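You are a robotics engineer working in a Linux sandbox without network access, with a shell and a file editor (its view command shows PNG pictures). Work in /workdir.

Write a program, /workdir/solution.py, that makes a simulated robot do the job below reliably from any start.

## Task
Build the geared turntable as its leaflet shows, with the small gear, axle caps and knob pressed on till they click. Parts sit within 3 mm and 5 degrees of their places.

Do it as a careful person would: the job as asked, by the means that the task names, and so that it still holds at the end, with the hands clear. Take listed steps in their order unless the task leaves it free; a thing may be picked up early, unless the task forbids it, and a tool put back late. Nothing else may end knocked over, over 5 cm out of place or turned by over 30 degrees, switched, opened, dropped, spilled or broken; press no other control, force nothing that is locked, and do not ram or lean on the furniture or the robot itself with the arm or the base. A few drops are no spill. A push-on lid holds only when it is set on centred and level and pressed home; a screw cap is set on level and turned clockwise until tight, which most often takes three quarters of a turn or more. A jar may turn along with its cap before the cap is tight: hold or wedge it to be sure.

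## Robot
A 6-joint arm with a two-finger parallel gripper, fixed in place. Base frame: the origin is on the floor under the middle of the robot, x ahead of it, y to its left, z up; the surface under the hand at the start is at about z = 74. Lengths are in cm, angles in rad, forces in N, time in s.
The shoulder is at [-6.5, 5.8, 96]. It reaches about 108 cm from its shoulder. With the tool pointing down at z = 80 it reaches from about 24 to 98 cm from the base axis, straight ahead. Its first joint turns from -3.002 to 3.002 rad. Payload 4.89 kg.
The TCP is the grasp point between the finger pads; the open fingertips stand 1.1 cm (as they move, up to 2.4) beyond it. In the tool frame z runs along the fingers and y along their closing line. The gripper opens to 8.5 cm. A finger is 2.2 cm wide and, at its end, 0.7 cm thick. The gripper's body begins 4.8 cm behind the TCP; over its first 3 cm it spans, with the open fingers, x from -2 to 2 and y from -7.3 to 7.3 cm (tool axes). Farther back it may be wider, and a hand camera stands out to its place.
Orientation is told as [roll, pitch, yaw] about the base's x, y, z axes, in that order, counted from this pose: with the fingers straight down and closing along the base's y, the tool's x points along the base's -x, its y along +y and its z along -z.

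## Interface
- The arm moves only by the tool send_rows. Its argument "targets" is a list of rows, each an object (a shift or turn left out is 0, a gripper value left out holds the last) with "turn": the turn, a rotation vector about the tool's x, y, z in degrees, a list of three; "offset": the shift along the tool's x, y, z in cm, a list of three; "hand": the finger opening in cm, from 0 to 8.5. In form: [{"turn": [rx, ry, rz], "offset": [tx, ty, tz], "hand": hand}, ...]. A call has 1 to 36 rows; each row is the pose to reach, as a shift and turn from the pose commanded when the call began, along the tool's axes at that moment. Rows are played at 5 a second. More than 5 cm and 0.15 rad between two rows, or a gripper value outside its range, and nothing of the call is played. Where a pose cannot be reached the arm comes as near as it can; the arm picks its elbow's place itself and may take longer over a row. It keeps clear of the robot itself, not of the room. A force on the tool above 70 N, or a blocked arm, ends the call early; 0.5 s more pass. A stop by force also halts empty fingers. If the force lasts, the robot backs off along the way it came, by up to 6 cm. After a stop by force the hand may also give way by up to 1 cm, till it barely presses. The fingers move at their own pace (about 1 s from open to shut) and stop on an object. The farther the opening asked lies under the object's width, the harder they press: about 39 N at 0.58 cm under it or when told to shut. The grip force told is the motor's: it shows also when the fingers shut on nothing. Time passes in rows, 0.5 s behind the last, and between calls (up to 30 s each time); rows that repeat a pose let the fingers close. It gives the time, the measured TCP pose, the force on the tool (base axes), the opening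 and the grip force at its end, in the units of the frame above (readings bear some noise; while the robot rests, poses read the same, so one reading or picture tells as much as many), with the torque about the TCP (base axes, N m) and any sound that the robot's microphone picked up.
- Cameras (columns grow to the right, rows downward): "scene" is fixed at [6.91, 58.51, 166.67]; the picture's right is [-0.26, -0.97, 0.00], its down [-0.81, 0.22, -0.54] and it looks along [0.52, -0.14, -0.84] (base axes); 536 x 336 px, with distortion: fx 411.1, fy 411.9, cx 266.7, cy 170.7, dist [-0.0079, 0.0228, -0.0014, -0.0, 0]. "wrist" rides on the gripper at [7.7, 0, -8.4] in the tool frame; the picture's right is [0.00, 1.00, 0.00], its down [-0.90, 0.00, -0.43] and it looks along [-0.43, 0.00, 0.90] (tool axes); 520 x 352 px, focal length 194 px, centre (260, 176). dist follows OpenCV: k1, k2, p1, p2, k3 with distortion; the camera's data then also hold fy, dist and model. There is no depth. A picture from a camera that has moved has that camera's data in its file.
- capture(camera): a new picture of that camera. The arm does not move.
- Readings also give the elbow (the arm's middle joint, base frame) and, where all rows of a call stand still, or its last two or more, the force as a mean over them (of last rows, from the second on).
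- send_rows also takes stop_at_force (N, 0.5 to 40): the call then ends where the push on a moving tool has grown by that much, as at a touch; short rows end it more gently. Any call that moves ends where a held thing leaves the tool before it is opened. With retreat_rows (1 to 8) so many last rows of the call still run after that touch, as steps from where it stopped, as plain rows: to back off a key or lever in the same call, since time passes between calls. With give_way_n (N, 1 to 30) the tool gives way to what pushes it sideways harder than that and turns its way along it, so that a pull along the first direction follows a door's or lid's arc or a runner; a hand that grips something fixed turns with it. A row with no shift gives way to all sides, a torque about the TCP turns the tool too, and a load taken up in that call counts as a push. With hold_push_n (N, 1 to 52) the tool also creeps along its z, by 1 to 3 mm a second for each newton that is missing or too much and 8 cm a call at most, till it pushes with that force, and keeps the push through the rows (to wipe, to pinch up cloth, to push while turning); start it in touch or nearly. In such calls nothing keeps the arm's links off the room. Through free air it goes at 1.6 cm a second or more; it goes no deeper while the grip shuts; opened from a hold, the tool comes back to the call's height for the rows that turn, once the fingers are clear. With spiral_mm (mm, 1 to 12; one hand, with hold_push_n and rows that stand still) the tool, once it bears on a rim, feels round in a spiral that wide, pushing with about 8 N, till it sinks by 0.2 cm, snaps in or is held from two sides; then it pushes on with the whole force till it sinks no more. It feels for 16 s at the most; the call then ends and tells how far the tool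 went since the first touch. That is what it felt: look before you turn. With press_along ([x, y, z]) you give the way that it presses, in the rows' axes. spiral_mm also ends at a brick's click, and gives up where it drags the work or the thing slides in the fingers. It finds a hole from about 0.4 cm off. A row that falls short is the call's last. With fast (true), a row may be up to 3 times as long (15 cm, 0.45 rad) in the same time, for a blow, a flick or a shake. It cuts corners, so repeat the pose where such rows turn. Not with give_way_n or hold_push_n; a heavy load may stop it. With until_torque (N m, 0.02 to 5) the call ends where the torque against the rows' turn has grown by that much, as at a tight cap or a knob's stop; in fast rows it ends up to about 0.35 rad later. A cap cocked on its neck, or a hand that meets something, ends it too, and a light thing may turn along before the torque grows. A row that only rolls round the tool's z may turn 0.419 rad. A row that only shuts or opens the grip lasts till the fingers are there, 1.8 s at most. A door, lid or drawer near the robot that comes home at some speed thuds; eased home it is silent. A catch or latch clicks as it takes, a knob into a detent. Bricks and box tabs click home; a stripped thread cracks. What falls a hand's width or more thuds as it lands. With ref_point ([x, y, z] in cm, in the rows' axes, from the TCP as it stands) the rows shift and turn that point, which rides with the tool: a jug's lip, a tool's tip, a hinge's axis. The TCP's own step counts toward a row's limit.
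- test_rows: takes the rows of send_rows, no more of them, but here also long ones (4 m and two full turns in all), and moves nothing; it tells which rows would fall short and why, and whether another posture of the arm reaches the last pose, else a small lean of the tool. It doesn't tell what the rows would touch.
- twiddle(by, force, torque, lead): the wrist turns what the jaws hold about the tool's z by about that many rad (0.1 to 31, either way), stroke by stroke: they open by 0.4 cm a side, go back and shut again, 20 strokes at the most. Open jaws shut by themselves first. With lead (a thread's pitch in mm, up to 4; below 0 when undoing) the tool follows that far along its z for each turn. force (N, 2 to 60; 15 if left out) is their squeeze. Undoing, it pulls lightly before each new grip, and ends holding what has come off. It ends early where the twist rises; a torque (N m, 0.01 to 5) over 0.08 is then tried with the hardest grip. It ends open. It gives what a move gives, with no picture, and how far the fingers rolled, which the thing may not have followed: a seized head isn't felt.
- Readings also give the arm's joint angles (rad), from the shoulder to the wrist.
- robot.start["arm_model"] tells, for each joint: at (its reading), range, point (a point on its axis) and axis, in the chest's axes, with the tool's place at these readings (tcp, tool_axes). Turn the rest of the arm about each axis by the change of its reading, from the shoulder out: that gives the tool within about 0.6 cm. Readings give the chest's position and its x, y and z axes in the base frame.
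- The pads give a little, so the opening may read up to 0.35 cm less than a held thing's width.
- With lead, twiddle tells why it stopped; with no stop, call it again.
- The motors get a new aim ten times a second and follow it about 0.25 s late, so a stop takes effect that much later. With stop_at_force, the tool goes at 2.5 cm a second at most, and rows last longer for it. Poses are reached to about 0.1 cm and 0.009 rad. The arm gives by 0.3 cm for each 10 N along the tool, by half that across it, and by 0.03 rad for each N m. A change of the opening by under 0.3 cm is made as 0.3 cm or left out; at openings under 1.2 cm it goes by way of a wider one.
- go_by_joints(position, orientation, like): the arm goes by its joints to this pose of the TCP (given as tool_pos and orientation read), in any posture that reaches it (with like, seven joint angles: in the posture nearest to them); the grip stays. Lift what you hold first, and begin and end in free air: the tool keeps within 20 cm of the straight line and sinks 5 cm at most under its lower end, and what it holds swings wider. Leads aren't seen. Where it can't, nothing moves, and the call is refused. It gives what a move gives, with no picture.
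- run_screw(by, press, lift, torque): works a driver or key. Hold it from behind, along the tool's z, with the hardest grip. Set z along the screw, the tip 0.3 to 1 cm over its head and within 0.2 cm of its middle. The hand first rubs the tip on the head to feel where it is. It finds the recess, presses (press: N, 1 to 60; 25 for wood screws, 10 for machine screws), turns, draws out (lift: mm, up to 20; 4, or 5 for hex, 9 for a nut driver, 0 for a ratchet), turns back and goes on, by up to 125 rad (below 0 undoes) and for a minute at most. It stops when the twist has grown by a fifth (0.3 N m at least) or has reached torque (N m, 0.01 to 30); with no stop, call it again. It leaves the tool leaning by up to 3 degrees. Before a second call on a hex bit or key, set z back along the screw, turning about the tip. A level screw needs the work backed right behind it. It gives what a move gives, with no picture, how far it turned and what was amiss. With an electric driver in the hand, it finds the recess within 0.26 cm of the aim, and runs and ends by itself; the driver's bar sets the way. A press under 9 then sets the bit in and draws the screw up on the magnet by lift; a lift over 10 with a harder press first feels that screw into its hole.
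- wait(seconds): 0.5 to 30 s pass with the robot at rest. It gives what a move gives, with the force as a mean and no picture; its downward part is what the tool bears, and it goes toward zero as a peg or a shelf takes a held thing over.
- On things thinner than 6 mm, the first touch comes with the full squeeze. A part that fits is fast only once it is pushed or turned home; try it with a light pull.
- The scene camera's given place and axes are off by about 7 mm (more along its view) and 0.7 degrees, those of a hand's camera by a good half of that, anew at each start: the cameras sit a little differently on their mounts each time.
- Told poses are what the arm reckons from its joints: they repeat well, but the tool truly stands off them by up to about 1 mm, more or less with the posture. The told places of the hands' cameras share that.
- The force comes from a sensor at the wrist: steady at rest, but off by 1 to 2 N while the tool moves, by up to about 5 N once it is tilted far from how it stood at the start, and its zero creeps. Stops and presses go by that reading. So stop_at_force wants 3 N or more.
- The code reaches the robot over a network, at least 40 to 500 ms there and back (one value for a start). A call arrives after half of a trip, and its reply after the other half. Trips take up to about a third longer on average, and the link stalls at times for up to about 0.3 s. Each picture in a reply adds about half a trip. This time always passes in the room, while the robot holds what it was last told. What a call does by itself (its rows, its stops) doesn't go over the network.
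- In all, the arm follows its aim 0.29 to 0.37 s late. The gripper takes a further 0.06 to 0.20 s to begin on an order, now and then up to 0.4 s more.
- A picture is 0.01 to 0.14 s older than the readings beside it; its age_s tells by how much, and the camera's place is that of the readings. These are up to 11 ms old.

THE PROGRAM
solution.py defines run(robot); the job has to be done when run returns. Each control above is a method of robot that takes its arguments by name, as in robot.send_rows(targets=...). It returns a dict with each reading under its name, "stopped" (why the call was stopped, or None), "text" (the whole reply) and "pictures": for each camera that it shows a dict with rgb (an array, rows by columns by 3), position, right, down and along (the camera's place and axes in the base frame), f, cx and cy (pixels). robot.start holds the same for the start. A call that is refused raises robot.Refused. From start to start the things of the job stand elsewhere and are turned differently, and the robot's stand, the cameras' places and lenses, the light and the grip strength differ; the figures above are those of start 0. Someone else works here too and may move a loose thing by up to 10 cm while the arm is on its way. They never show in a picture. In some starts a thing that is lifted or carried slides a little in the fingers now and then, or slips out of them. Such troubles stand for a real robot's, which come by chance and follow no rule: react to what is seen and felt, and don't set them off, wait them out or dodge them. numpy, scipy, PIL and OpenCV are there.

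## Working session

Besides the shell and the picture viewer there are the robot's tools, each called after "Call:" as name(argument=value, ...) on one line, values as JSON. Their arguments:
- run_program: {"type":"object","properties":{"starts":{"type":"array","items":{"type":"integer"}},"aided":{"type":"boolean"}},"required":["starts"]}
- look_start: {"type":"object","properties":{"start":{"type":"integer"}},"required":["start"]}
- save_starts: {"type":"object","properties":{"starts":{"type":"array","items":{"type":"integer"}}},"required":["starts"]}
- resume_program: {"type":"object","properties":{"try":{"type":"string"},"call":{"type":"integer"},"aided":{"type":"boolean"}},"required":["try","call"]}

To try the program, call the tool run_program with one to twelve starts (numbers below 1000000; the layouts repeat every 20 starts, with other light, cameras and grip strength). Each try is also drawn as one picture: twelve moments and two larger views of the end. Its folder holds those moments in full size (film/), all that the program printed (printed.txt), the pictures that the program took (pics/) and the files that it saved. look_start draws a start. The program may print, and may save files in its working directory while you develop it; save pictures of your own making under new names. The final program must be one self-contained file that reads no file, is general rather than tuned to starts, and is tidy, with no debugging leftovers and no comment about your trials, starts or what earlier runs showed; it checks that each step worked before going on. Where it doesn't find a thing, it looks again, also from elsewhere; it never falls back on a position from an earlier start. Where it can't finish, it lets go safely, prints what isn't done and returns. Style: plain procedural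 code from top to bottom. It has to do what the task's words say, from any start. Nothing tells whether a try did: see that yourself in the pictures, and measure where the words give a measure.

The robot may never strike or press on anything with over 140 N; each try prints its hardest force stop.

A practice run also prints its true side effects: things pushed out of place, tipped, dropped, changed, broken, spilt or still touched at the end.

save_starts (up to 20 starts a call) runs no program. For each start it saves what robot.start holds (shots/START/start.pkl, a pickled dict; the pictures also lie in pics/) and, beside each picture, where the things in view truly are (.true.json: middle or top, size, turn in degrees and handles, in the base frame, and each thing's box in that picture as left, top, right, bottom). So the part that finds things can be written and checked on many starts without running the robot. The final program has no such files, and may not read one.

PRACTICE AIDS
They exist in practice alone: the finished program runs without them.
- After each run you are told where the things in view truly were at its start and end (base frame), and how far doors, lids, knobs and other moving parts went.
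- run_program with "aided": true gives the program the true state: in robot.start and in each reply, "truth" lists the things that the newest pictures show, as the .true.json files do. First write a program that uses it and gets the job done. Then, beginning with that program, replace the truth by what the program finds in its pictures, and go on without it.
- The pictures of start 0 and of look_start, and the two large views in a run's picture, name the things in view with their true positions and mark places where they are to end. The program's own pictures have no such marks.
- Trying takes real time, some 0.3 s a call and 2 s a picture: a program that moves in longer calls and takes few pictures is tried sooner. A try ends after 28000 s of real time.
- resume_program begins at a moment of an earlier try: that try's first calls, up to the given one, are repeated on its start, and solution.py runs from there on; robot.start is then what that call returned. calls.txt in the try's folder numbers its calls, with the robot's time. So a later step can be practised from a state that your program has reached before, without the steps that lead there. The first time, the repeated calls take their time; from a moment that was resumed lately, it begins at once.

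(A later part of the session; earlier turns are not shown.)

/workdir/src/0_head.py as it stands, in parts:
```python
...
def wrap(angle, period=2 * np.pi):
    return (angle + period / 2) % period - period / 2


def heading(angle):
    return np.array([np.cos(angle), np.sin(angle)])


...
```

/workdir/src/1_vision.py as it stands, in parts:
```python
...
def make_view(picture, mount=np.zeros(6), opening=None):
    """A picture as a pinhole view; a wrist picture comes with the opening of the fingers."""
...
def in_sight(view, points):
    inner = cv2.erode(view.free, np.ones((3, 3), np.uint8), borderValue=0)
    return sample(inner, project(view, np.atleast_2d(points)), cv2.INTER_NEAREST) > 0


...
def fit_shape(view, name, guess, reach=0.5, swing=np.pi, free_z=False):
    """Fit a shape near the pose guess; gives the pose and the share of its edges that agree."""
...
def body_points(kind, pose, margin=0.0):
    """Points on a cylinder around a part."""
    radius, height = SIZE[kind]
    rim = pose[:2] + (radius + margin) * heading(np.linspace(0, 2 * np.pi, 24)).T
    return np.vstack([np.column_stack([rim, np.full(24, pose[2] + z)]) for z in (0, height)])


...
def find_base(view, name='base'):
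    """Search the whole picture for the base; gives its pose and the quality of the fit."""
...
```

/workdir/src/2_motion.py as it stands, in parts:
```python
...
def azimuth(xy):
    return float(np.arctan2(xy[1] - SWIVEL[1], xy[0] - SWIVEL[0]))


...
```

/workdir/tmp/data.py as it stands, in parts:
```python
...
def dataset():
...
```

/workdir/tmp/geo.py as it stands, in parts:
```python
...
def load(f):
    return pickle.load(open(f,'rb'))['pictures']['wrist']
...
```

```bash
cd /workdir && cat tmp/exp1lib.py && cat tmp/exp1run.py
```

```text
NAMES = {'planet gear': 'planet', 'axle cap': 'cap', 'small gear': 'sun', 'platter': 'platter', 'model rocket': 'rocket', 'speed knob': 'knob', 'axle bearing': 'bearing', 'battery': 'battery', 'ring gear': 'ring'}
GRIPS = {'knob': (2.4, 0.5), 'battery': (3.0, 2.5), 'sun': (3.3, 0.2), 'bearing': (2.2, 0.15), 'planet': (4.85, 0.2),
         'cap': (1.58, 0.15), 'ring': (0.85, 1.45), 'platter': (4.44, 1.25), 'rocket': (2.5, 3.4)}
room = SimpleNamespace(base=None, loose=[])


def truth_map():
    T = arm.robot.capture(camera='scene')['truth']; DBG.calls += 1
    return T


def true_loose(T):
    return [SimpleNamespace(kind=NAMES[t['name']], xy=np.array(t['centre'][:2])) for t in T if t['name'] in NAMES and t['foot_top_z'][0] < 74.3]


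def calibrate():
    b = [t for t in DBG.truth if t['name'] == 'turntable base'][0]; y = np.radians(b['yaw'])
    base = np.r_[np.array(b['centre'][:2]) - 3.5 * heading(y), DECK, y]
    for attempt in range(3):
        S = []
        for turn, back, z in ((0, 0, 102), (-1.7, 1, 97), (-1.2, 5, 86.5), (0.6, 1, 86.5), (1.7, 4, 90)):
            yaw = azimuth(base) - 0.2 + turn
            travel([*(base[:2] + back * heading(yaw)), z], yaw, hand=2.0)
            view = look()
            pose, q = fit_shape(view, 'base', base, reach=2.0, swing=0.06, free_z=True)
            if q < 0.6:
                pose, q = find_base(view)
                pose, q = fit_shape(view, 'base', pose, free_z=True, swing=0.02)
            S.append((view, trace_edges(view, SHAPES['base'], pose), pose))
            base = np.r_[pose[:2], DECK, pose[3]]
            if len(S) == 1:
                arm.mount, base, _ = calibrate_mount(S)
        mount, base, worst = calibrate_mount(S)
        dbg('CAL', mount, base, worst)
        if worst < 0.5:
            arm.mount, room.base = mount, base
            return


def on_base(spot):
    return room.base[:2] + turned(spot, room.base[3])


def obstacles(skip=None):
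    out = [(*t.xy, SIZE[t.kind][0], TABLE + SIZE[t.kind][1]) for t in room.loose if t is not skip]
    out += [(*on_base((x, y)), 1.3, DECK) for x in np.linspace(-7, 14, 15) for y in np.linspace(-7, 7, 11)]
    out += [(*on_base(s), r, DECK + h) for s, r, h in [(a, 0.8, 2.3) for a in AXLES] + [(BAY, 2.1, 2.5), (KNOB_SHAFT, 1.2, 2.0), ((0, 0), 1.7, 1.3)]]
    return np.array(out)


def grasp_pose(kind, pose, yaw, lean):
    width, height = GRIPS[kind]
    xy = pose[:2] + (6.78 * heading(yaw + np.pi / 2) if kind == 'ring' else 0)
    return np.array([*xy, pose[2] + height + 1.1 * np.sin(lean)]) - tip_length(width) * tool_axes(yaw, lean)[:, 2]


def plan_grasp(thing, pose):
    kind = thing.kind
    yaws = azimuth(pose) + np.arange(-2.0, 2.01, 0.125)
    if kind in ('battery', 'planet', 'sun'):
        period = SHAPES[kind].period
        yaws = yaws + wrap(pose[3] + (period / 2 if kind == 'sun' else 0) - yaws, period)
    best = None
    for yaw in yaws:
        for lean in (0, 0.15, 0.25, 0.35, 0.45, 0.55):
            pos = grasp_pose(kind, pose, yaw, lean)
            if within_reach(pos + [0, 0, 9], yaw, lean):
                gap = clearance(pos, yaw, lean, GRIPS[kind][0] + 1.3, obstacles(thing))
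                cost = 3 * max(0, 1.0 - gap) + 0.15 * abs(yaw - azimuth(pose)) + 2 * lean + 0.5 * (lean > 0)
                if best is None or cost < best[0]:
                    best = (cost, yaw, lean, gap)
                break
    return best[1:]


def foot():
    return arm.pos + arm.rot @ arm.held.offset


def held_pose():
    return np.r_[foot(), arm.yaw + arm.held.turn]


def pick(kind):
    for attempt in range(4):
        room.loose = true_loose(truth_map())
        things = [t for t in room.loose if t.kind == kind]
        if not things:
            rise(); move([30, 0 if azimuth(room.base) > 0.3 else 40, 100], 0.3); continue
        thing = min(things, key=lambda t: np.linalg.norm(t.xy - room.base[:2]))
        pose = np.r_[thing.xy, TABLE, 0]
        width = GRIPS[kind][0]
        yaw, lean, gap = plan_grasp(thing, pose)
        dbg('PICK', kind, thing.xy, yaw, lean, gap)
        pos = grasp_pose(kind, pose, yaw, lean)
        travel([*pos[:2], CRUISE + 2.5], yaw, lean, hand=width + 1.3)
        pose, q = fit_shape(look(), kind, pose, reach=1.5)
        dbg(' far', pose, q)
        if q < 0.4:
            continue
        yaw, lean, gap = plan_grasp(thing, pose)
        pos = grasp_pose(kind, pose, yaw, lean)
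        move(pos + [0, 0, min(SIZE[kind][1] - GRIPS[kind][1] + 0.8, 6)], yaw, lean)
        view = look()
        pose, q = fit_shape(view, kind, pose, reach=0.5, swing=0.1)
        dbg(' near', pose, q, fit_shape(view, kind, pose, reach=0.2, swing=0.03, free_z=True))
        if q < 0.3:
            continue
        pos = grasp_pose(kind, pose, yaw, lean)
        move([*pos[:2], arm.pos[2]], yaw, lean)
        shift_by(pos - arm.pos, stride=0.5, stop_at_force=6)
        set_hand(0)
        view = look()
        guess = pose.copy()
        guess[:2] += arm.rot[:2, 1] * np.dot(arm.rot[:2, 1], arm.pos[:2] - pos[:2])
        pose2, q = fit_shape(view, kind, guess, reach=0.3, swing=0.1)
        if kind == 'ring':
            pose2[3] = ring_phase(view, pose2)
        arm.held = SimpleNamespace(kind=kind, offset=arm.rot.T @ (pose2[:3] - arm.pos), turn=pose2[3] - arm.yaw)
        dbg(' held', pose2, q, 'diff', arm.rot.T @ (pose2 - guess)[:3], 'offset', arm.held.offset, 'w', arm.opening)
        rise()
        room.loose = [t for t in room.loose if t is not thing]
        if lean > 0:
            spots = [np.array([6, 0]) + r * heading(azimuth(pose) + a) for r in (84, 80, 76, 72) for a in (0, .1, -.1, .2, -.2)]
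            ob = obstacles()
            spot = max(spots, key=lambda p: min((np.linalg.norm(ob[:, :2] - p, axis=1) - ob[:, 2]).min() - SIZE[kind][0], 6))
            move(arm.pos + np.r_[spot - foot()[:2], 0])
            shift_by([0, 0, TABLE + 1 - foot()[2]], stride=2)
            shift_by([0, 0, -1.3], stride=0.3, stop_at_force=4)
            let_go(); move([30, 0 if azimuth(room.base) > 0.3 else 40, 100], 0.3, 0)
            continue
        return True
    raise RuntimeError('no ' + kind)


def let_go():
    set_hand(arm.opening + 1.0)
    arm.held = None
    rise()


def hover(spot, yaws, name='base'):
    kind = arm.held.kind
    xy = on_base(spot)
    ob = obstacles()
    ob = ob[np.linalg.norm(ob[:, :2] - xy, axis=1) > 0.01] if kind != 'ring' else ob
    def cost(yaw):
        pos = np.r_[xy, DECK + 0.1] - tool_axes(yaw) @ arm.held.offset
        return 3 * max(0, 0.8 - clearance(pos, yaw, 0, arm.opening + 1.0, ob[ob[:, 3] != DECK])) + 0.15 * abs(yaw - azimuth(xy))
    yaw = min([y for y in yaws if abs(y - azimuth(xy)) < 2.2], key=cost)
    travel(np.r_[xy, CRUISE] - tool_axes(yaw) @ arm.held.offset, yaw)
    view = look()
    pose, q = fit_shape(view, kind, held_pose(), reach=0.4, swing=0.1)
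    dbg(' in hand', arm.rot.T @ (pose - held_pose())[:3], (pose - held_pose())[3] * (kind != 'ring'), q)
    if kind not in ('ring', 'rocket'):
        arm.held.offset = arm.rot.T @ (pose[:3] - arm.pos)
    paint(view.free, project(view, cylinder_points(foot()[:2], SIZE[kind][0] + .1, foot()[2], foot()[2] + SIZE[kind][1])), 0) if kind != 'ring' else 0
    base, q = fit_shape(view, name, room.base, reach=0.5, swing=0.02, free_z=name == 'base')
    dbg(' base', base - room.base, q)
    if q > 0.5 and name == 'base':
        room.base = np.r_[base[:2], DECK, base[3]]
    return view, yaw


def align(xy, z, yaw):
    for dz in (0.0,):
        move(np.r_[xy, z + dz] - tool_axes(yaw) @ arm.held.offset, yaw, 0.0, stride=1.5)
        dbg(' align', foot() - np.r_[xy, DECK], arm.yaw - yaw)


def feel_down(xy, z, force=4):
    shift_by([0, 0, z - foot()[2]], stride=0.15, stop_at_force=force)
    dbg(' FELT', foot() - np.r_[xy, DECK], bool(arm.reply['stopped']), arm.reply.get('heard'))


def press_steps(xy):
    for f in range(10, 52, 3):
        r = send([{}] * 6, hold_push_n=f)
        dbg(' PUSH', f, foot() - np.r_[xy, DECK], r.get('heard'))
        if r.get('heard') or foot()[2] < DECK - 0.1:
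            break


def check(kind, spot, z):
    xy = on_base(spot)
    yaw = arm.yaw
    move([*(xy + 5 * heading(yaw)), CRUISE + 2.5], yaw)
    view = look()
    pose, q = fit_shape(view, kind, [*xy, z, 0], reach=0.5)
    dbg(' CHECK', kind, pose - np.r_[xy, DECK, 0], q, fit_shape(view, kind, pose, reach=0.2, swing=0.05, free_z=True)[0] - np.r_[xy, DECK, 0])
    T = [t for t in arm.robot.capture(camera='wrist')['truth'] if NAMES.get(t['name']) == kind and np.linalg.norm(t['centre'][:2] - xy) < 2]; DBG.calls += 1
    dbg(' TRUE', [(t['centre'], t['yaw'], t['tilt'], t['foot_top_z']) for t in T])
    return view, pose



def in_hand(tag):
    r = arm.robot.capture(camera='wrist'); log_picture(r['pictures']['wrist'])
    T = [t for t in r['truth'] if NAMES.get(t['name']) == arm.held.kind]
    if not T: return dbg('  IH', tag, 'not seen')
    t = min(T, key=lambda t: np.linalg.norm(t['centre'] - foot()))
    dbg('  IH', tag, DBG.n, (arm.rot.T @ (t['centre'] - arm.pos)).round(2), 'tilt', t['tilt'], 'yaw', round(np.degrees(wrap(np.radians(t['yaw']) - arm.yaw))), 'w', arm.opening, arm.reply['stopped'] or '', arm.reply.get('heard') or '')


def seat(xy, z, force=8, spiral=3):
    feel_down(xy, z - 0.25)
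    if foot()[2] > z + 0.2:
        r = send([{}] * 3, hold_push_n=force, spiral_mm=spiral)
        dbg(' SPIRAL', foot() - np.r_[xy, DECK], r['stopped'], r.get('heard'), [l for l in r['text'].split('\n') if 'spiral' in l or 'touch' in l])

def run(robot):
    arm.robot = robot
    note(robot.start)
    calibrate()
    free = lambda: azimuth(room.base) + np.arange(-2, 2.01, 0.125)
    pick('knob'); _, yaw = hover(KNOB_SHAFT, free()); xy = on_base(KNOB_SHAFT)
    align(xy, DECK + 1.7, yaw); seat(xy, DECK); press_steps(xy); let_go(); check('knob', KNOB_SHAFT, DECK + .1)
    pick('battery'); _, yaw = hover(BAY, room.base[3] - arm.held.turn + np.arange(-8, 9) * np.pi / 2); xy = on_base(BAY)
    yaw += wrap(room.base[3] - arm.held.turn - yaw, np.pi / 2)
    align(xy, DECK + 0.3, yaw); seat(xy, DECK - 1.7); let_go(); check('battery', BAY, DECK - 2)
    pick('sun'); _, yaw = hover((0, 0), free()); xy = on_base((0, 0))
    align(xy, DECK + 1.5, yaw); seat(xy, DECK); press_steps(xy); let_go(); check('sun', (0, 0), DECK + .1)
    for a in AXLES:
        pick('bearing'); _, yaw = hover(a, free()); xy = on_base(a)
        align(xy, DECK + 2.25, yaw); seat(xy, DECK + .1); let_go(); check('bearing', a, DECK + .1)
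    for a, ang in zip(AXLES, AXLE_ANGLES):
        view, sun = check('sun', (0, 0), DECK + .1)
        pick('planet'); phi = room.base[3] + ang
        want = phi + np.pi - (np.pi - 12 * (phi - sun[3])) / 18
        _, yaw = hover(a, want - arm.held.turn + np.arange(-40, 40) * np.pi / 9); xy = on_base(a)
        align(xy, DECK + 2.25, yaw); seat(xy, DECK + .1); let_go(); view, planet = check('planet', a, DECK + .1)
    for a in AXLES:
        pick('cap'); _, yaw = hover(a, free()); xy = on_base(a)
        align(xy, DECK + 2.25, yaw); seat(xy, DECK + 1); press_steps(xy); let_go(); check('cap', a, DECK + 1.3)
    view, _ = check('sun', (0, 0), DECK + .1)
    waves = []
    for a, ang in zip(AXLES, AXLE_ANGLES):
        planet, q = fit_shape(view, 'planet', [*on_base(a), DECK + .1, 0], reach=0.2)
        phi = room.base[3] + ang
        waves.append(48 * phi - 18 * (phi - planet[3]) + np.pi)
    dbg('ring phases', np.degrees(wrap(np.array(waves)) / 48))
    want = np.angle(np.exp(1j * np.array(waves)).sum()) / 48
    pick('ring'); _, yaw = hover((0, 0), want - arm.held.turn + np.arange(-100, 100) * np.pi / 24); xy = on_base((0, 0))
    align(xy, DECK + 1.6, yaw); feel_down(xy, DECK - 0.2); let_go(); check('ring', (0, 0), DECK)
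    pick('platter'); _, yaw = hover((0, 0), free(), 'covered base'); xy = on_base((0, 0))
    align(xy, DECK + 3.4, yaw); feel_down(xy, DECK + 2); let_go(); check('platter', (0, 0), DECK + 2.4)
    pick('rocket'); _, yaw = hover((0, 0), free(), 'covered base'); xy = on_base((0, 0))
    align(xy, DECK + 5.3, yaw); feel_down(xy, DECK + 2.5); let_go()
```

```bash
cd /workdir && cat tmp/t_find.py tmp/data.py tmp/vis.py tmp/rv.py; ls runs; ls shots/0 shots/0/pics; cat shots/0/pics/*scene*.true.json | head -c 1500
```

```text
import time
from vis import *
from data import *
from collections import Counter,defaultdict
np.set_printoptions(precision=2,suppress=True,linewidth=200)
K={'planet gear':'planet','axle cap':'cap','small gear':'sun','platter':'platter','model rocket':'rocket','speed knob':'knob','axle bearing':'bearing','battery':'battery','ring gear':'ring'}
M=pickle.load(open('mounts.pkl','rb'))
tq=defaultdict(list);fq=defaultdict(list);fn=Counter(); tf=0;N=0; ims=[]; miss=[]
for name,p,T,w in dataset():
    if w is None: continue
    v=s.make_view(p,M[int(name.split('v')[0])] if 'v' in name and not name.startswith('13') else np.zeros(6),w)
    for b in [t for t in T if t['name']=='turntable base']:
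        y=np.radians(b['yaw']); s.paint(v.free,s.project(v,s.base_points(np.r_[np.array(b['centre'][:2])-3.5*s.heading(y),s.DECK,y],.4)),0)
    s.DBG.cands=[]; t0=time.time(); F=s.find_parts(v); tf+=time.time()-t0; N+=1; used=set()
    def cr(X,txt):
        c=s.project(v,np.array(X)); im=cv2.warpAffine(p['rgb'][:,:,::-1],np.array([[.4,0,c[0]-24],[0,.4,c[1]-24]]),(120,120),flags=cv2.INTER_CUBIC|cv2.WARP_INVERSE_MAP).copy(); cv2.putText(im,txt,(1,11),0,.38,(0,255,0)); return im
    for k,f,q in s.DBG.cands:
        d=[(np.linalg.norm(f[:2]-t['centre'][:2]),i) for i,t in enumerate(T) if K.get(t['name'])==k]
        if d and min(d)[0]<1.5:
            tq[k].append(q)
            if q>s.GOOD_FIT: used.add(min(d)[1])
        else:
            fq[k].append(q)
            if q>s.GOOD_FIT: ims.append(cr(f[:3],f'{name} {k} {q:.2f}'))
    for i,t in enumerate(T):
        k=K.get(t['name'])
        if k and i not in used and s.in_sight(v,s.body_points(k,np.r_[t['centre'][:2],74],.5)).all() and np.linalg.norm(v.origin[:2]-t['centre'][:2])<1.2*(v.origin[2]-74):
            fn[k]+=1; miss.append(cr(t['centre'],f'MISS {name} {k}'))
for k in tq: print(k,'true',len(tq[k]),np.percentile(tq[k],[0,5,50]),'false',len(fq[k]),np.sort(fq[k])[-4:],'missed',fn[k])
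print(tf/N); cv2.imwrite('a.png',grid(ims[:36]+miss[:36],12))
import sys,glob,json,pickle; sys.path.insert(0,'/workdir/tmp')
from geo import *
def dataset():
    out=[]
    for d in sorted(glob.glob('/workdir/shots/*'),key=lambda s:int(s.split('/')[-1])):
        s=pickle.load(open(d+'/start.pkl','rb'))
        for cam in ('scene','wrist'):
            out.append((f'{d.split("/")[-1]}{cam}',s['pictures'][cam],json.load(open(f'{d}/pics/000_{cam}.true.json'))['things'],8.5 if cam=='wrist' else None))
    for d in sorted(glob.glob('/workdir/runs/007_start*')):
        for k in range(9):
            r=pickle.load(open(f'{d}/v{k}.pkl','rb'))
            out.append((f'{d.split("start")[-1]}v{k}',r['pictures']['wrist'],r['truth'],8.5 if k in(3,4,5,6) else 0.5))
    return out
import sys; sys.path.insert(0,'/workdir')
from geo import *
import solution as s
def show(v,name,pose,half=None,k=4,gain=1.0):
    e=s.trace_edges(v,s.SHAPES[name],pose); px=s.project(v,e.points)
    if len(px)==0: return np.zeros((100,100,3),np.uint8)
    c=(px.min(0)+px.max(0))/2; half=half or (px.max(0)-px.min(0)).max()/2+6
    size=int(2*half*k); M=np.array([[1/k,0,c[0]-half],[0,1/k,c[1]-half]])
    im=cv2.warpAffine(np.clip(v.rgb*gain,0,255).astype(np.uint8)[:,:,::-1],M,(size,size),flags=cv2.INTER_CUBIC|cv2.WARP_INVERSE_MAP).copy()
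    for p,f,ok in zip(px,e.found,e.clear):
        a=((p-c+half)*k).round().astype(int); b=((f-c+half)*k).round().astype(int)
        good=ok and np.linalg.norm(p-f)<.55
        cv2.circle(im,tuple(map(int,a)),1,(0,255,0) if good else (0,0,255),-1)
        if ok and not good: cv2.line(im,tuple(map(int,a)),tuple(map(int,b)),(0,255,255),1)
    return im
from vis import *
np.set_printoptions(precision=3,suppress=True,linewidth=200)
def rv(run,n):
    d=pickle.load(open(f'/workdir/runs/{run}/p{n:03d}.pkl','rb')); v=s.make_view(d['picture'],d['mount'],d['opening']); v.d=d; return v
def zoom(v,X,half=40,k=4,gain=1.0):
    c=s.project(v,np.array(X,float)); M=np.array([[1/k,0,c[0]-half],[0,1/k,c[1]-half]])
    return cv2.warpAffine(np.clip(v.rgb*gain,0,255).astype(np.uint8)[:,:,::-1],M,(int(2*half*k),)*2,flags=cv2.INTER_CUBIC|cv2.WARP_INVERSE_MAP).copy()
def athand(v,z=2.6,**kw): return zoom(v,v.d['pos']+v.d['rot']@[0,0,z],**kw)
002_start1
003_start0
004_start0
005_start0
006_start0
007_start1
007_start11
007_start13
007_start17
007_start2
007_start3
007_start4
007_start7
008_start2
009_start2
010_start2
011_start6
012_start6
013_start6
shots/0:
pics
start.pkl

shots/0/pics:
000_scene.json
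000_scene.png
000_scene.true.json
000_wrist.json
000_wrist.png
000_wrist.true.json
{"time_s": 0.0, "things": [{"name": "turntable base", "centre": [62.7, 40.0, 76.8], "size": [23.0, 16.0, 5.6], "yaw": -42.0, "tilt": 0, "foot_top_z": [74.0, 79.6], "box": [227, 124, 322, 220]}, {"name": "battery", "centre": [50.8, 27.8, 76.0], "size": [3.0, 3.0, 4.0], "yaw": -162.0, "tilt": 0, "foot_top_z": [74.0, 78.0], "box": [326, 186, 345, 208]}, {"name": "axle bearing", "centre": [36.4, 58.2, 74.3], "size": [2.2, 2.2, 0.7], "yaw": -94.0, "tilt": 0, "foot_top_z": [74.0, 74.7], "box": [225, 280, 235, 291]}, {"name": "planet gear", "centre": [63.7, 69.5, 74.5], "size": [4.8, 4.9, 1.1], "yaw": -37.0, "tilt": 0, "foot_top_z": [74.0, 75.1], "box": [153, 185, 173, 204]}, {"name": "axle bearing", "centre": [55.6, 56.3, 74.3], "size": [2.2, 2.2, 0.7], "yaw": 27.0, "tilt": 0, "foot_top_z": [74.0, 74.7], "box": [216, 205, 225, 214]}, {"name": "planet gear", "centre": [45.0, 66.2, 74.5], "size": [4.8, 4.9, 1.1], "yaw": -72.0, "tilt": 0, "foot_top_z": [74.0, 75.1], "box": [177, 248, 198, 269]}, {"name": "axle bearing", "centre": [50.6, 75.1, 74.3], "size": [2.2, 2.2, 0.7], "yaw": -136.0, "tilt": 0, "foot_top_z": [74.0, 74.7], "box": [142, 241, 152, 251]}, {"name": "planet gear", "centre": [41.3, 43.2, 74.5], "size": [4.8, 4.9, 1.1], "yaw": 168.0, "tilt": 0, "foot_top_z": [74.0, 75.1], "box": [277, 238, 298, 260]}, {"name": "ring gear", "centre": [90.1, 11.0, 75.5], "size": [14.4, 14.4, 3.0], "yaw": -103.0, "tilt": 0, "foot_top_z": [74.0, 77.0], "box": [319, 56, 367, 97]}, {"name": "p
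```

View /workdir/tmp/a.png

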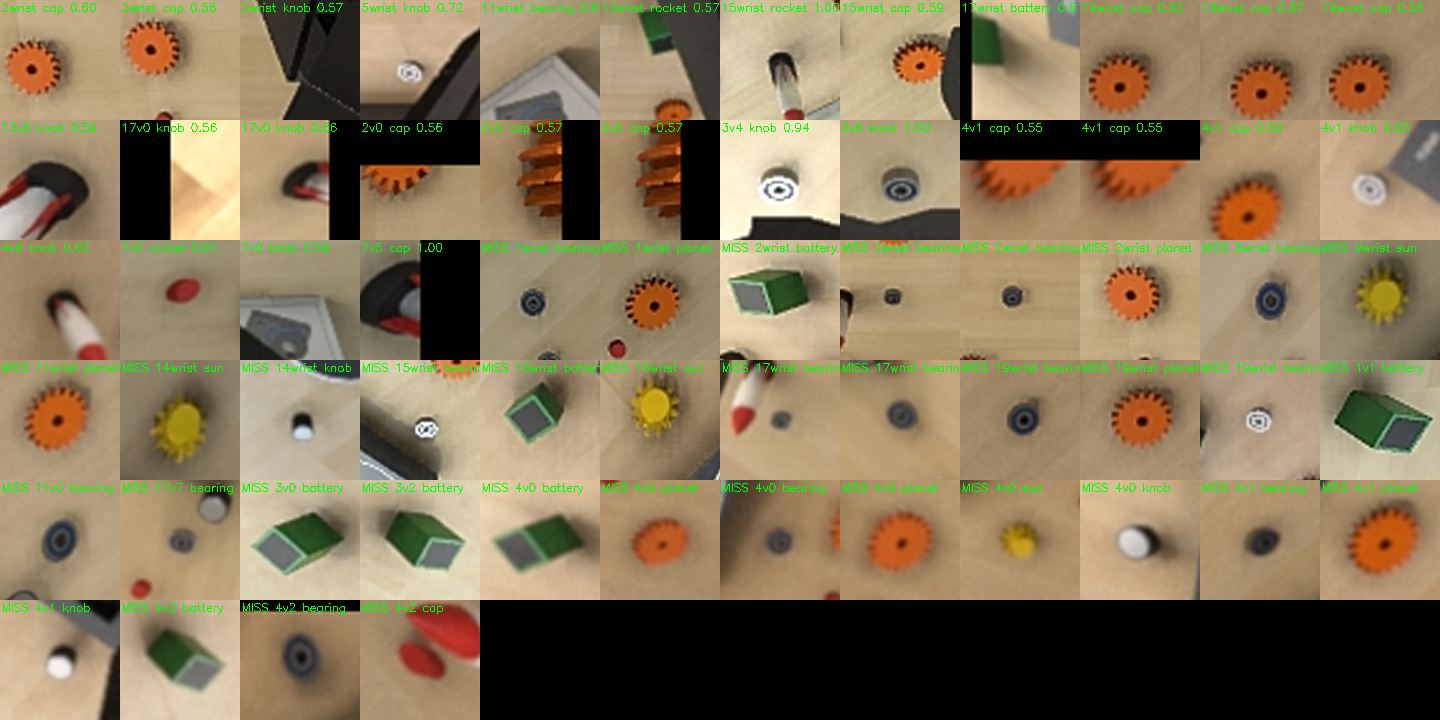

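View /workdir/start0/pics/000_scene.png

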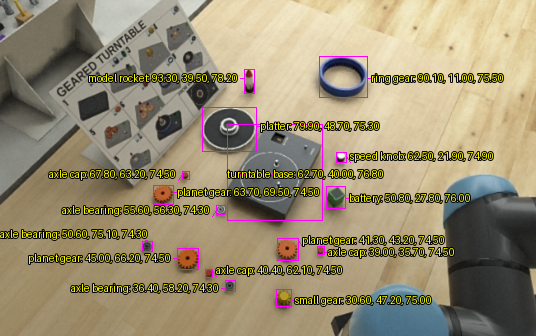

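```bash
cd /workdir && cut -c1-190 runs/013_start6/log.txt | head -40; cd tmp; cat > t_lay.py <<'E'
import pickle,json,numpy as np,time
from vis import *
np.set_printoptions(precision=2,suppress=True,linewidth=200)
for n in range(20):
    st=pickle.load(open(f'../shots/{n}/start.pkl','rb')); T=json.load(open(f'../shots/{n}/pics/000_scene.true.json'))['things']
    b=[t for t in T if t['name']=='turntable base']
    t0=time.time(); pose,q=s.find_base(s.make_view(st['pictures']['scene'])); dt=time.time()-t0
    e=None
    if b:
        y=np.radians(b[0]['yaw']); c=np.array(b[0]['centre'][:2])-3.5*s.heading(y)
        e=None if pose is None else np.r_[pose[:2]-c,s.wrap(pose[3]-y)]
    print(n,st['tool_pos'],'base az',b and round(s.azimuth(c),2),'err',e,round(q,2),round(dt,1),{t['name'] for t in T}-{'planet gear','axle cap','small gear','platter','model rocket','speed knob','axle bearing','battery','ring gear','turntable base'})
print(st['arm_model'])
E
python t_lay.py
```

```text
   . 186.5 [62.7, 17.19, 81.99] [-0.009, 0.007, -0.375] F [-2.0, -0.5, 0.9] T [-0.05, -0.06, 0.02] w 2.21 42.9 {'stopped': 'stopped in row 3: it sank and bears again, or is held from two sid
   . 188.3 [62.7, 17.19, 81.99] [-0.009, 0.005, -0.375] F [-0.6, 0.2, 0.6] T [-0.04, -0.09, 0.02] w 3.23 0.1 {'mean force': [-0.72, 0.03, 0.53]}
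   . 189.5 [62.69, 17.2, 83.23] [-0.009, 0.005, -0.375] F [-0.7, -0.2, -0.8] T [0.0, -0.08, 0.02] w 3.23 0.1 
   . 191.4 [62.7, 17.2, 83.23] [-0.009, 0.005, -0.375] F [-0.2, -0.3, -0.8] T [0.02, -0.01, 0.02] w 1.16 0.1 {'mean force': [-0.38, -0.2, -0.78]}
   . 194.2 [62.69, 17.2, 82.53] [-0.009, 0.007, -0.375] F [-0.4, -0.3, 0.2] T [0.03, -0.1, 0.01] w 1.16 0.0 {'stopped': 'stopped in row 6: the force on the tool changed by as much as was ask
   . 196.6 [62.68, 17.21, 82.52] [-0.009, 0.002, -0.375] F [-0.8, -0.8, 11.1] T [0.01, -0.07, 0.01] w 1.16 0.1 {'mean force': [-1.78, -0.61, 9.52]}
   . 198.9 [62.68, 17.21, 82.52] [-0.007, 0.002, -0.375] F [-1.6, -0.8, 13.1] T [0.01, -0.08, 0.01] w 1.16 0.3 {'mean force': [-1.58, -0.84, 13.31]}
   . 201.2 [62.68, 17.21, 82.5] [-0.007, 0.002, -0.375] F [-3.2, -0.9, 19.5] T [0.0, -0.02, 0.02] w 1.16 0.2 {'mean force': [-2.8, -0.93, 17.72]}
   . 203.6 [62.68, 17.21, 82.46] [-0.007, -0.002, -0.375] F [-2.0, -1.3, 21.4] T [-0.01, -0.1, 0.01] w 1.16 0.3 {'mean force': [-2.34, -1.2, 21.02]}
   . 205.9 [62.67, 17.18, 82.32] [-0.003, -0.002, -0.375] F [-2.0, 0.8, 24.4] T [0.01, -0.04, 0.0] w 1.16 0.0 {'mean force': [-2.26, -0.19, 24.08]}
   . 208.2 [62.68, 17.17, 81.71] [-0.007, -0.004, -0.375] F [-1.7, -0.5, 25.0] T [-0.08, 0.0, 0.01] w 1.16 0.6 {'mean force': [-2.16, -0.13, 24.78]}
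   . 210.6 [62.66, 17.19, 80.83] [-0.005, -0.003, -0.375] F [-2.4, -0.8, 29.5] T [-0.01, 0.06, 0.02] w 1.19 1.2 {'mean force': [-1.62, -0.04, 25.91]}
   . 212.1 [62.49, 17.21, 84.49] [-0.009, 0.006, -0.375] F [-0.5, 0.0, -0.7] T [0.0, -0.04, 0.01] w 1.16 0.1 
0 [11.83, 44.55, 100.69] base az 0.66 err [0.05 1.17 0.02] 0.77 1.0 set()
1 [36.77, 43.43, 109.2] base az 0.37 err [-0.48  0.83  0.01] 0.77 0.9 set()
2 [47.13, 31.92, 109.87] base az 0.08 err [ 1.76  1.69 -0.02] 0.56 1.8 set()
3 [48.01, 35.85, 101.45] base az 0.76 err [ 0.45  0.36 -0.01] 0.86 0.9 set()
4 [18.39, 44.87, 100.71] base az 0.52 err [-0.01  0.28  0.  ] 0.62 2.4 set()
5 [31.71, 38.55, 104.04] base az 0.16 err [ 0.37 -1.92  0.01] 0.52 1.0 set()
6 [60.32, 3.13, 104.23] base az 0.24 err [0.64 0.29 0.01] 0.82 0.6 set()
7 [30.8, 42.72, 100.38] base az 0.91 err [-1.3  -0.53  0.  ] 0.84 1.2 set()
8 [56.06, 13.73, 107.24] base az 0.46 err [-1.46  0.52  0.01] 0.9 1.0 set()
9 [52.56, 19.47, 99.66] base az 0.57 err [ 0.45 -0.92 -0.01] 0.89 1.2 set()
10 [54.07, 4.73, 105.07] base az 0.55 err [-0.34 -1.18 -0.  ] 0.78 0.8 set()
11 [52.82, 34.36, 105.35] base az 0.4 err [-0.37  1.54 -0.02] 0.7 0.9 set()
12 [48.31, 24.36, 100.17] base az 0.19 err [-0.21  0.53  0.01] 0.91 0.6 set()
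13 [39.59, -28.6, 109.63] base az -0.16 err [-2.02  1.86 -0.  ] 0.73 0.7 set()
14 [48.77, 28.17, 103.78] base az 0.61 err [0.98 0.32 0.01] 0.68 2.2 set()
15 [10.49, 47.52, 103.79] base az 0.74 err [ 1.48 -0.47 -0.02] 0.68 2.1 set()
16 [54.25, 23.14, 105.52] base az 0.69 err [-0.29 -0.18  0.01] 0.87 1.1 set()
17 [47.38, -26.72, 103.39] base az -1.17 err [ 0.36 -0.52 -0.  ] 0.84 0.6 set()
18 [55.63, -6.76, 108.4] base az 0.25 err [-1.75 -0.8  -0.01] 0.74 0.7 set()
19 [34.8, 49.81, 102.72] base az 0.41 err [-0.26 -0.64  0.  ] 0.92 2.0 set()
{'at': [0.81071, 0.19722, 0.0, 1.65073, 1.84481, 1.56975, 0.81036], 'range': [[-2.96706, 2.96706], [-1.65806, 1.95477], [0.0, 0.0], [0.03491, 2.86234], [-1.15192, 4.76475], [-2.96706, 2.96706], [-3.05433, 3.05433]], 'point': [[6.0, 0.0, 0.0], [-4.0, 9.51, 0.0], [-4.0, 9.51, 0.0], [11.23, 6.52, 41.68], [37.21, 33.84, 30.95], [28.0, 42.59, 30.95], [34.86, 49.83, 20.92]], 'axis': [[0.0, 0.0, 1.0], [-0.7248, 0.689, 0.0], [0.0, 0.0, 0.0], [-0.7248, 0.689, 0.0], [0.7248, -0.689, 0.0], [-0.689, -0.7248, 0.0031], [-0.0028, -0.0015, -1.0]], 'slides': [False, False, False, False, False, False, False], 'tcp': [34.82, 49.8, 6.72], 'tool_axes': [[-1.0, -0.0003, 0.0028], [-0.0003, 1.0, -0.0015], [-0.0028, -0.0015, -1.0]]}
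```

```bash
cd /workdir
cd tmp && cat > t_kb.py <<'E'
from vis import *
from data import *
np.set_printoptions(precision=2,suppress=True,linewidth=200)
M=pickle.load(open('mounts.pkl','rb'))
R={'speed knob':[], 'axle bearing':[]}
for name,p,T,w in dataset():
    if w is None: continue
    v=s.make_view(p,M[int(name.split('v')[0])] if 'v' in name and not name.startswith('13') else np.zeros(6),w)
    for t in T:
        if t['name'] in R:
            g=np.r_[t['centre'][:2],74,0]
            if s.in_sight(v,s.body_points('knob',g,.3)).all() and np.linalg.norm(v.origin[:2]-g[:2])<1.4*(v.origin[2]-74):
                R[t['name']].append((np.linalg.norm(v.origin-g[:3]),s.fit_shape(v,'knob',g,reach=1.2)[1],s.fit_shape(v,'bearing',g,reach=1.2)[1]))
for k,a in R.items():
    a=np.array(a); print(k,len(a))
    for lo,hi in((0,30),(30,42),(42,99)):
        b=a[(a[:,0]>=lo)&(a[:,0]<hi)]
        if len(b): print(' ',lo,hi,len(b),'knob q',np.percentile(b[:,1],[0,10,50,90,100]),'bearing q',np.percentile(b[:,2],[0,10,50,90,100]),'diff',np.percentile(b[:,1]-b[:,2],[0,10,90,100]))
E
python t_kb.py
```

```text
speed knob 47
  0 30 7 knob q [0.76 0.79 0.88 0.96 0.99] bearing q [0.21 0.22 0.29 0.38 0.38] diff [0.39 0.46 0.71 0.73]
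  30 42 18 knob q [0.61 0.63 0.87 1.   1.  ] bearing q [0.25 0.26 0.34 0.35 0.38] diff [0.26 0.35 0.69 0.71]
  42 99 22 knob q [0.49 0.57 0.74 0.87 0.99] bearing q [0.26 0.28 0.39 0.51 0.6 ] diff [0.13 0.15 0.5  0.64]
axle bearing 107
  0 30 13 knob q [0.14 0.15 0.19 0.53 0.68] bearing q [0.81 0.86 0.95 0.99 1.  ] diff [-0.85 -0.81 -0.39 -0.32]
  30 42 28 knob q [0.15 0.18 0.3  0.38 0.42] bearing q [0.54 0.55 0.76 0.93 0.96] diff [-0.77 -0.66 -0.26 -0.15]
  42 99 66 knob q [0.14 0.18 0.28 0.43 0.51] bearing q [0.3  0.5  0.68 0.9  1.  ] diff [-0.79 -0.65 -0.15  0.03]
```

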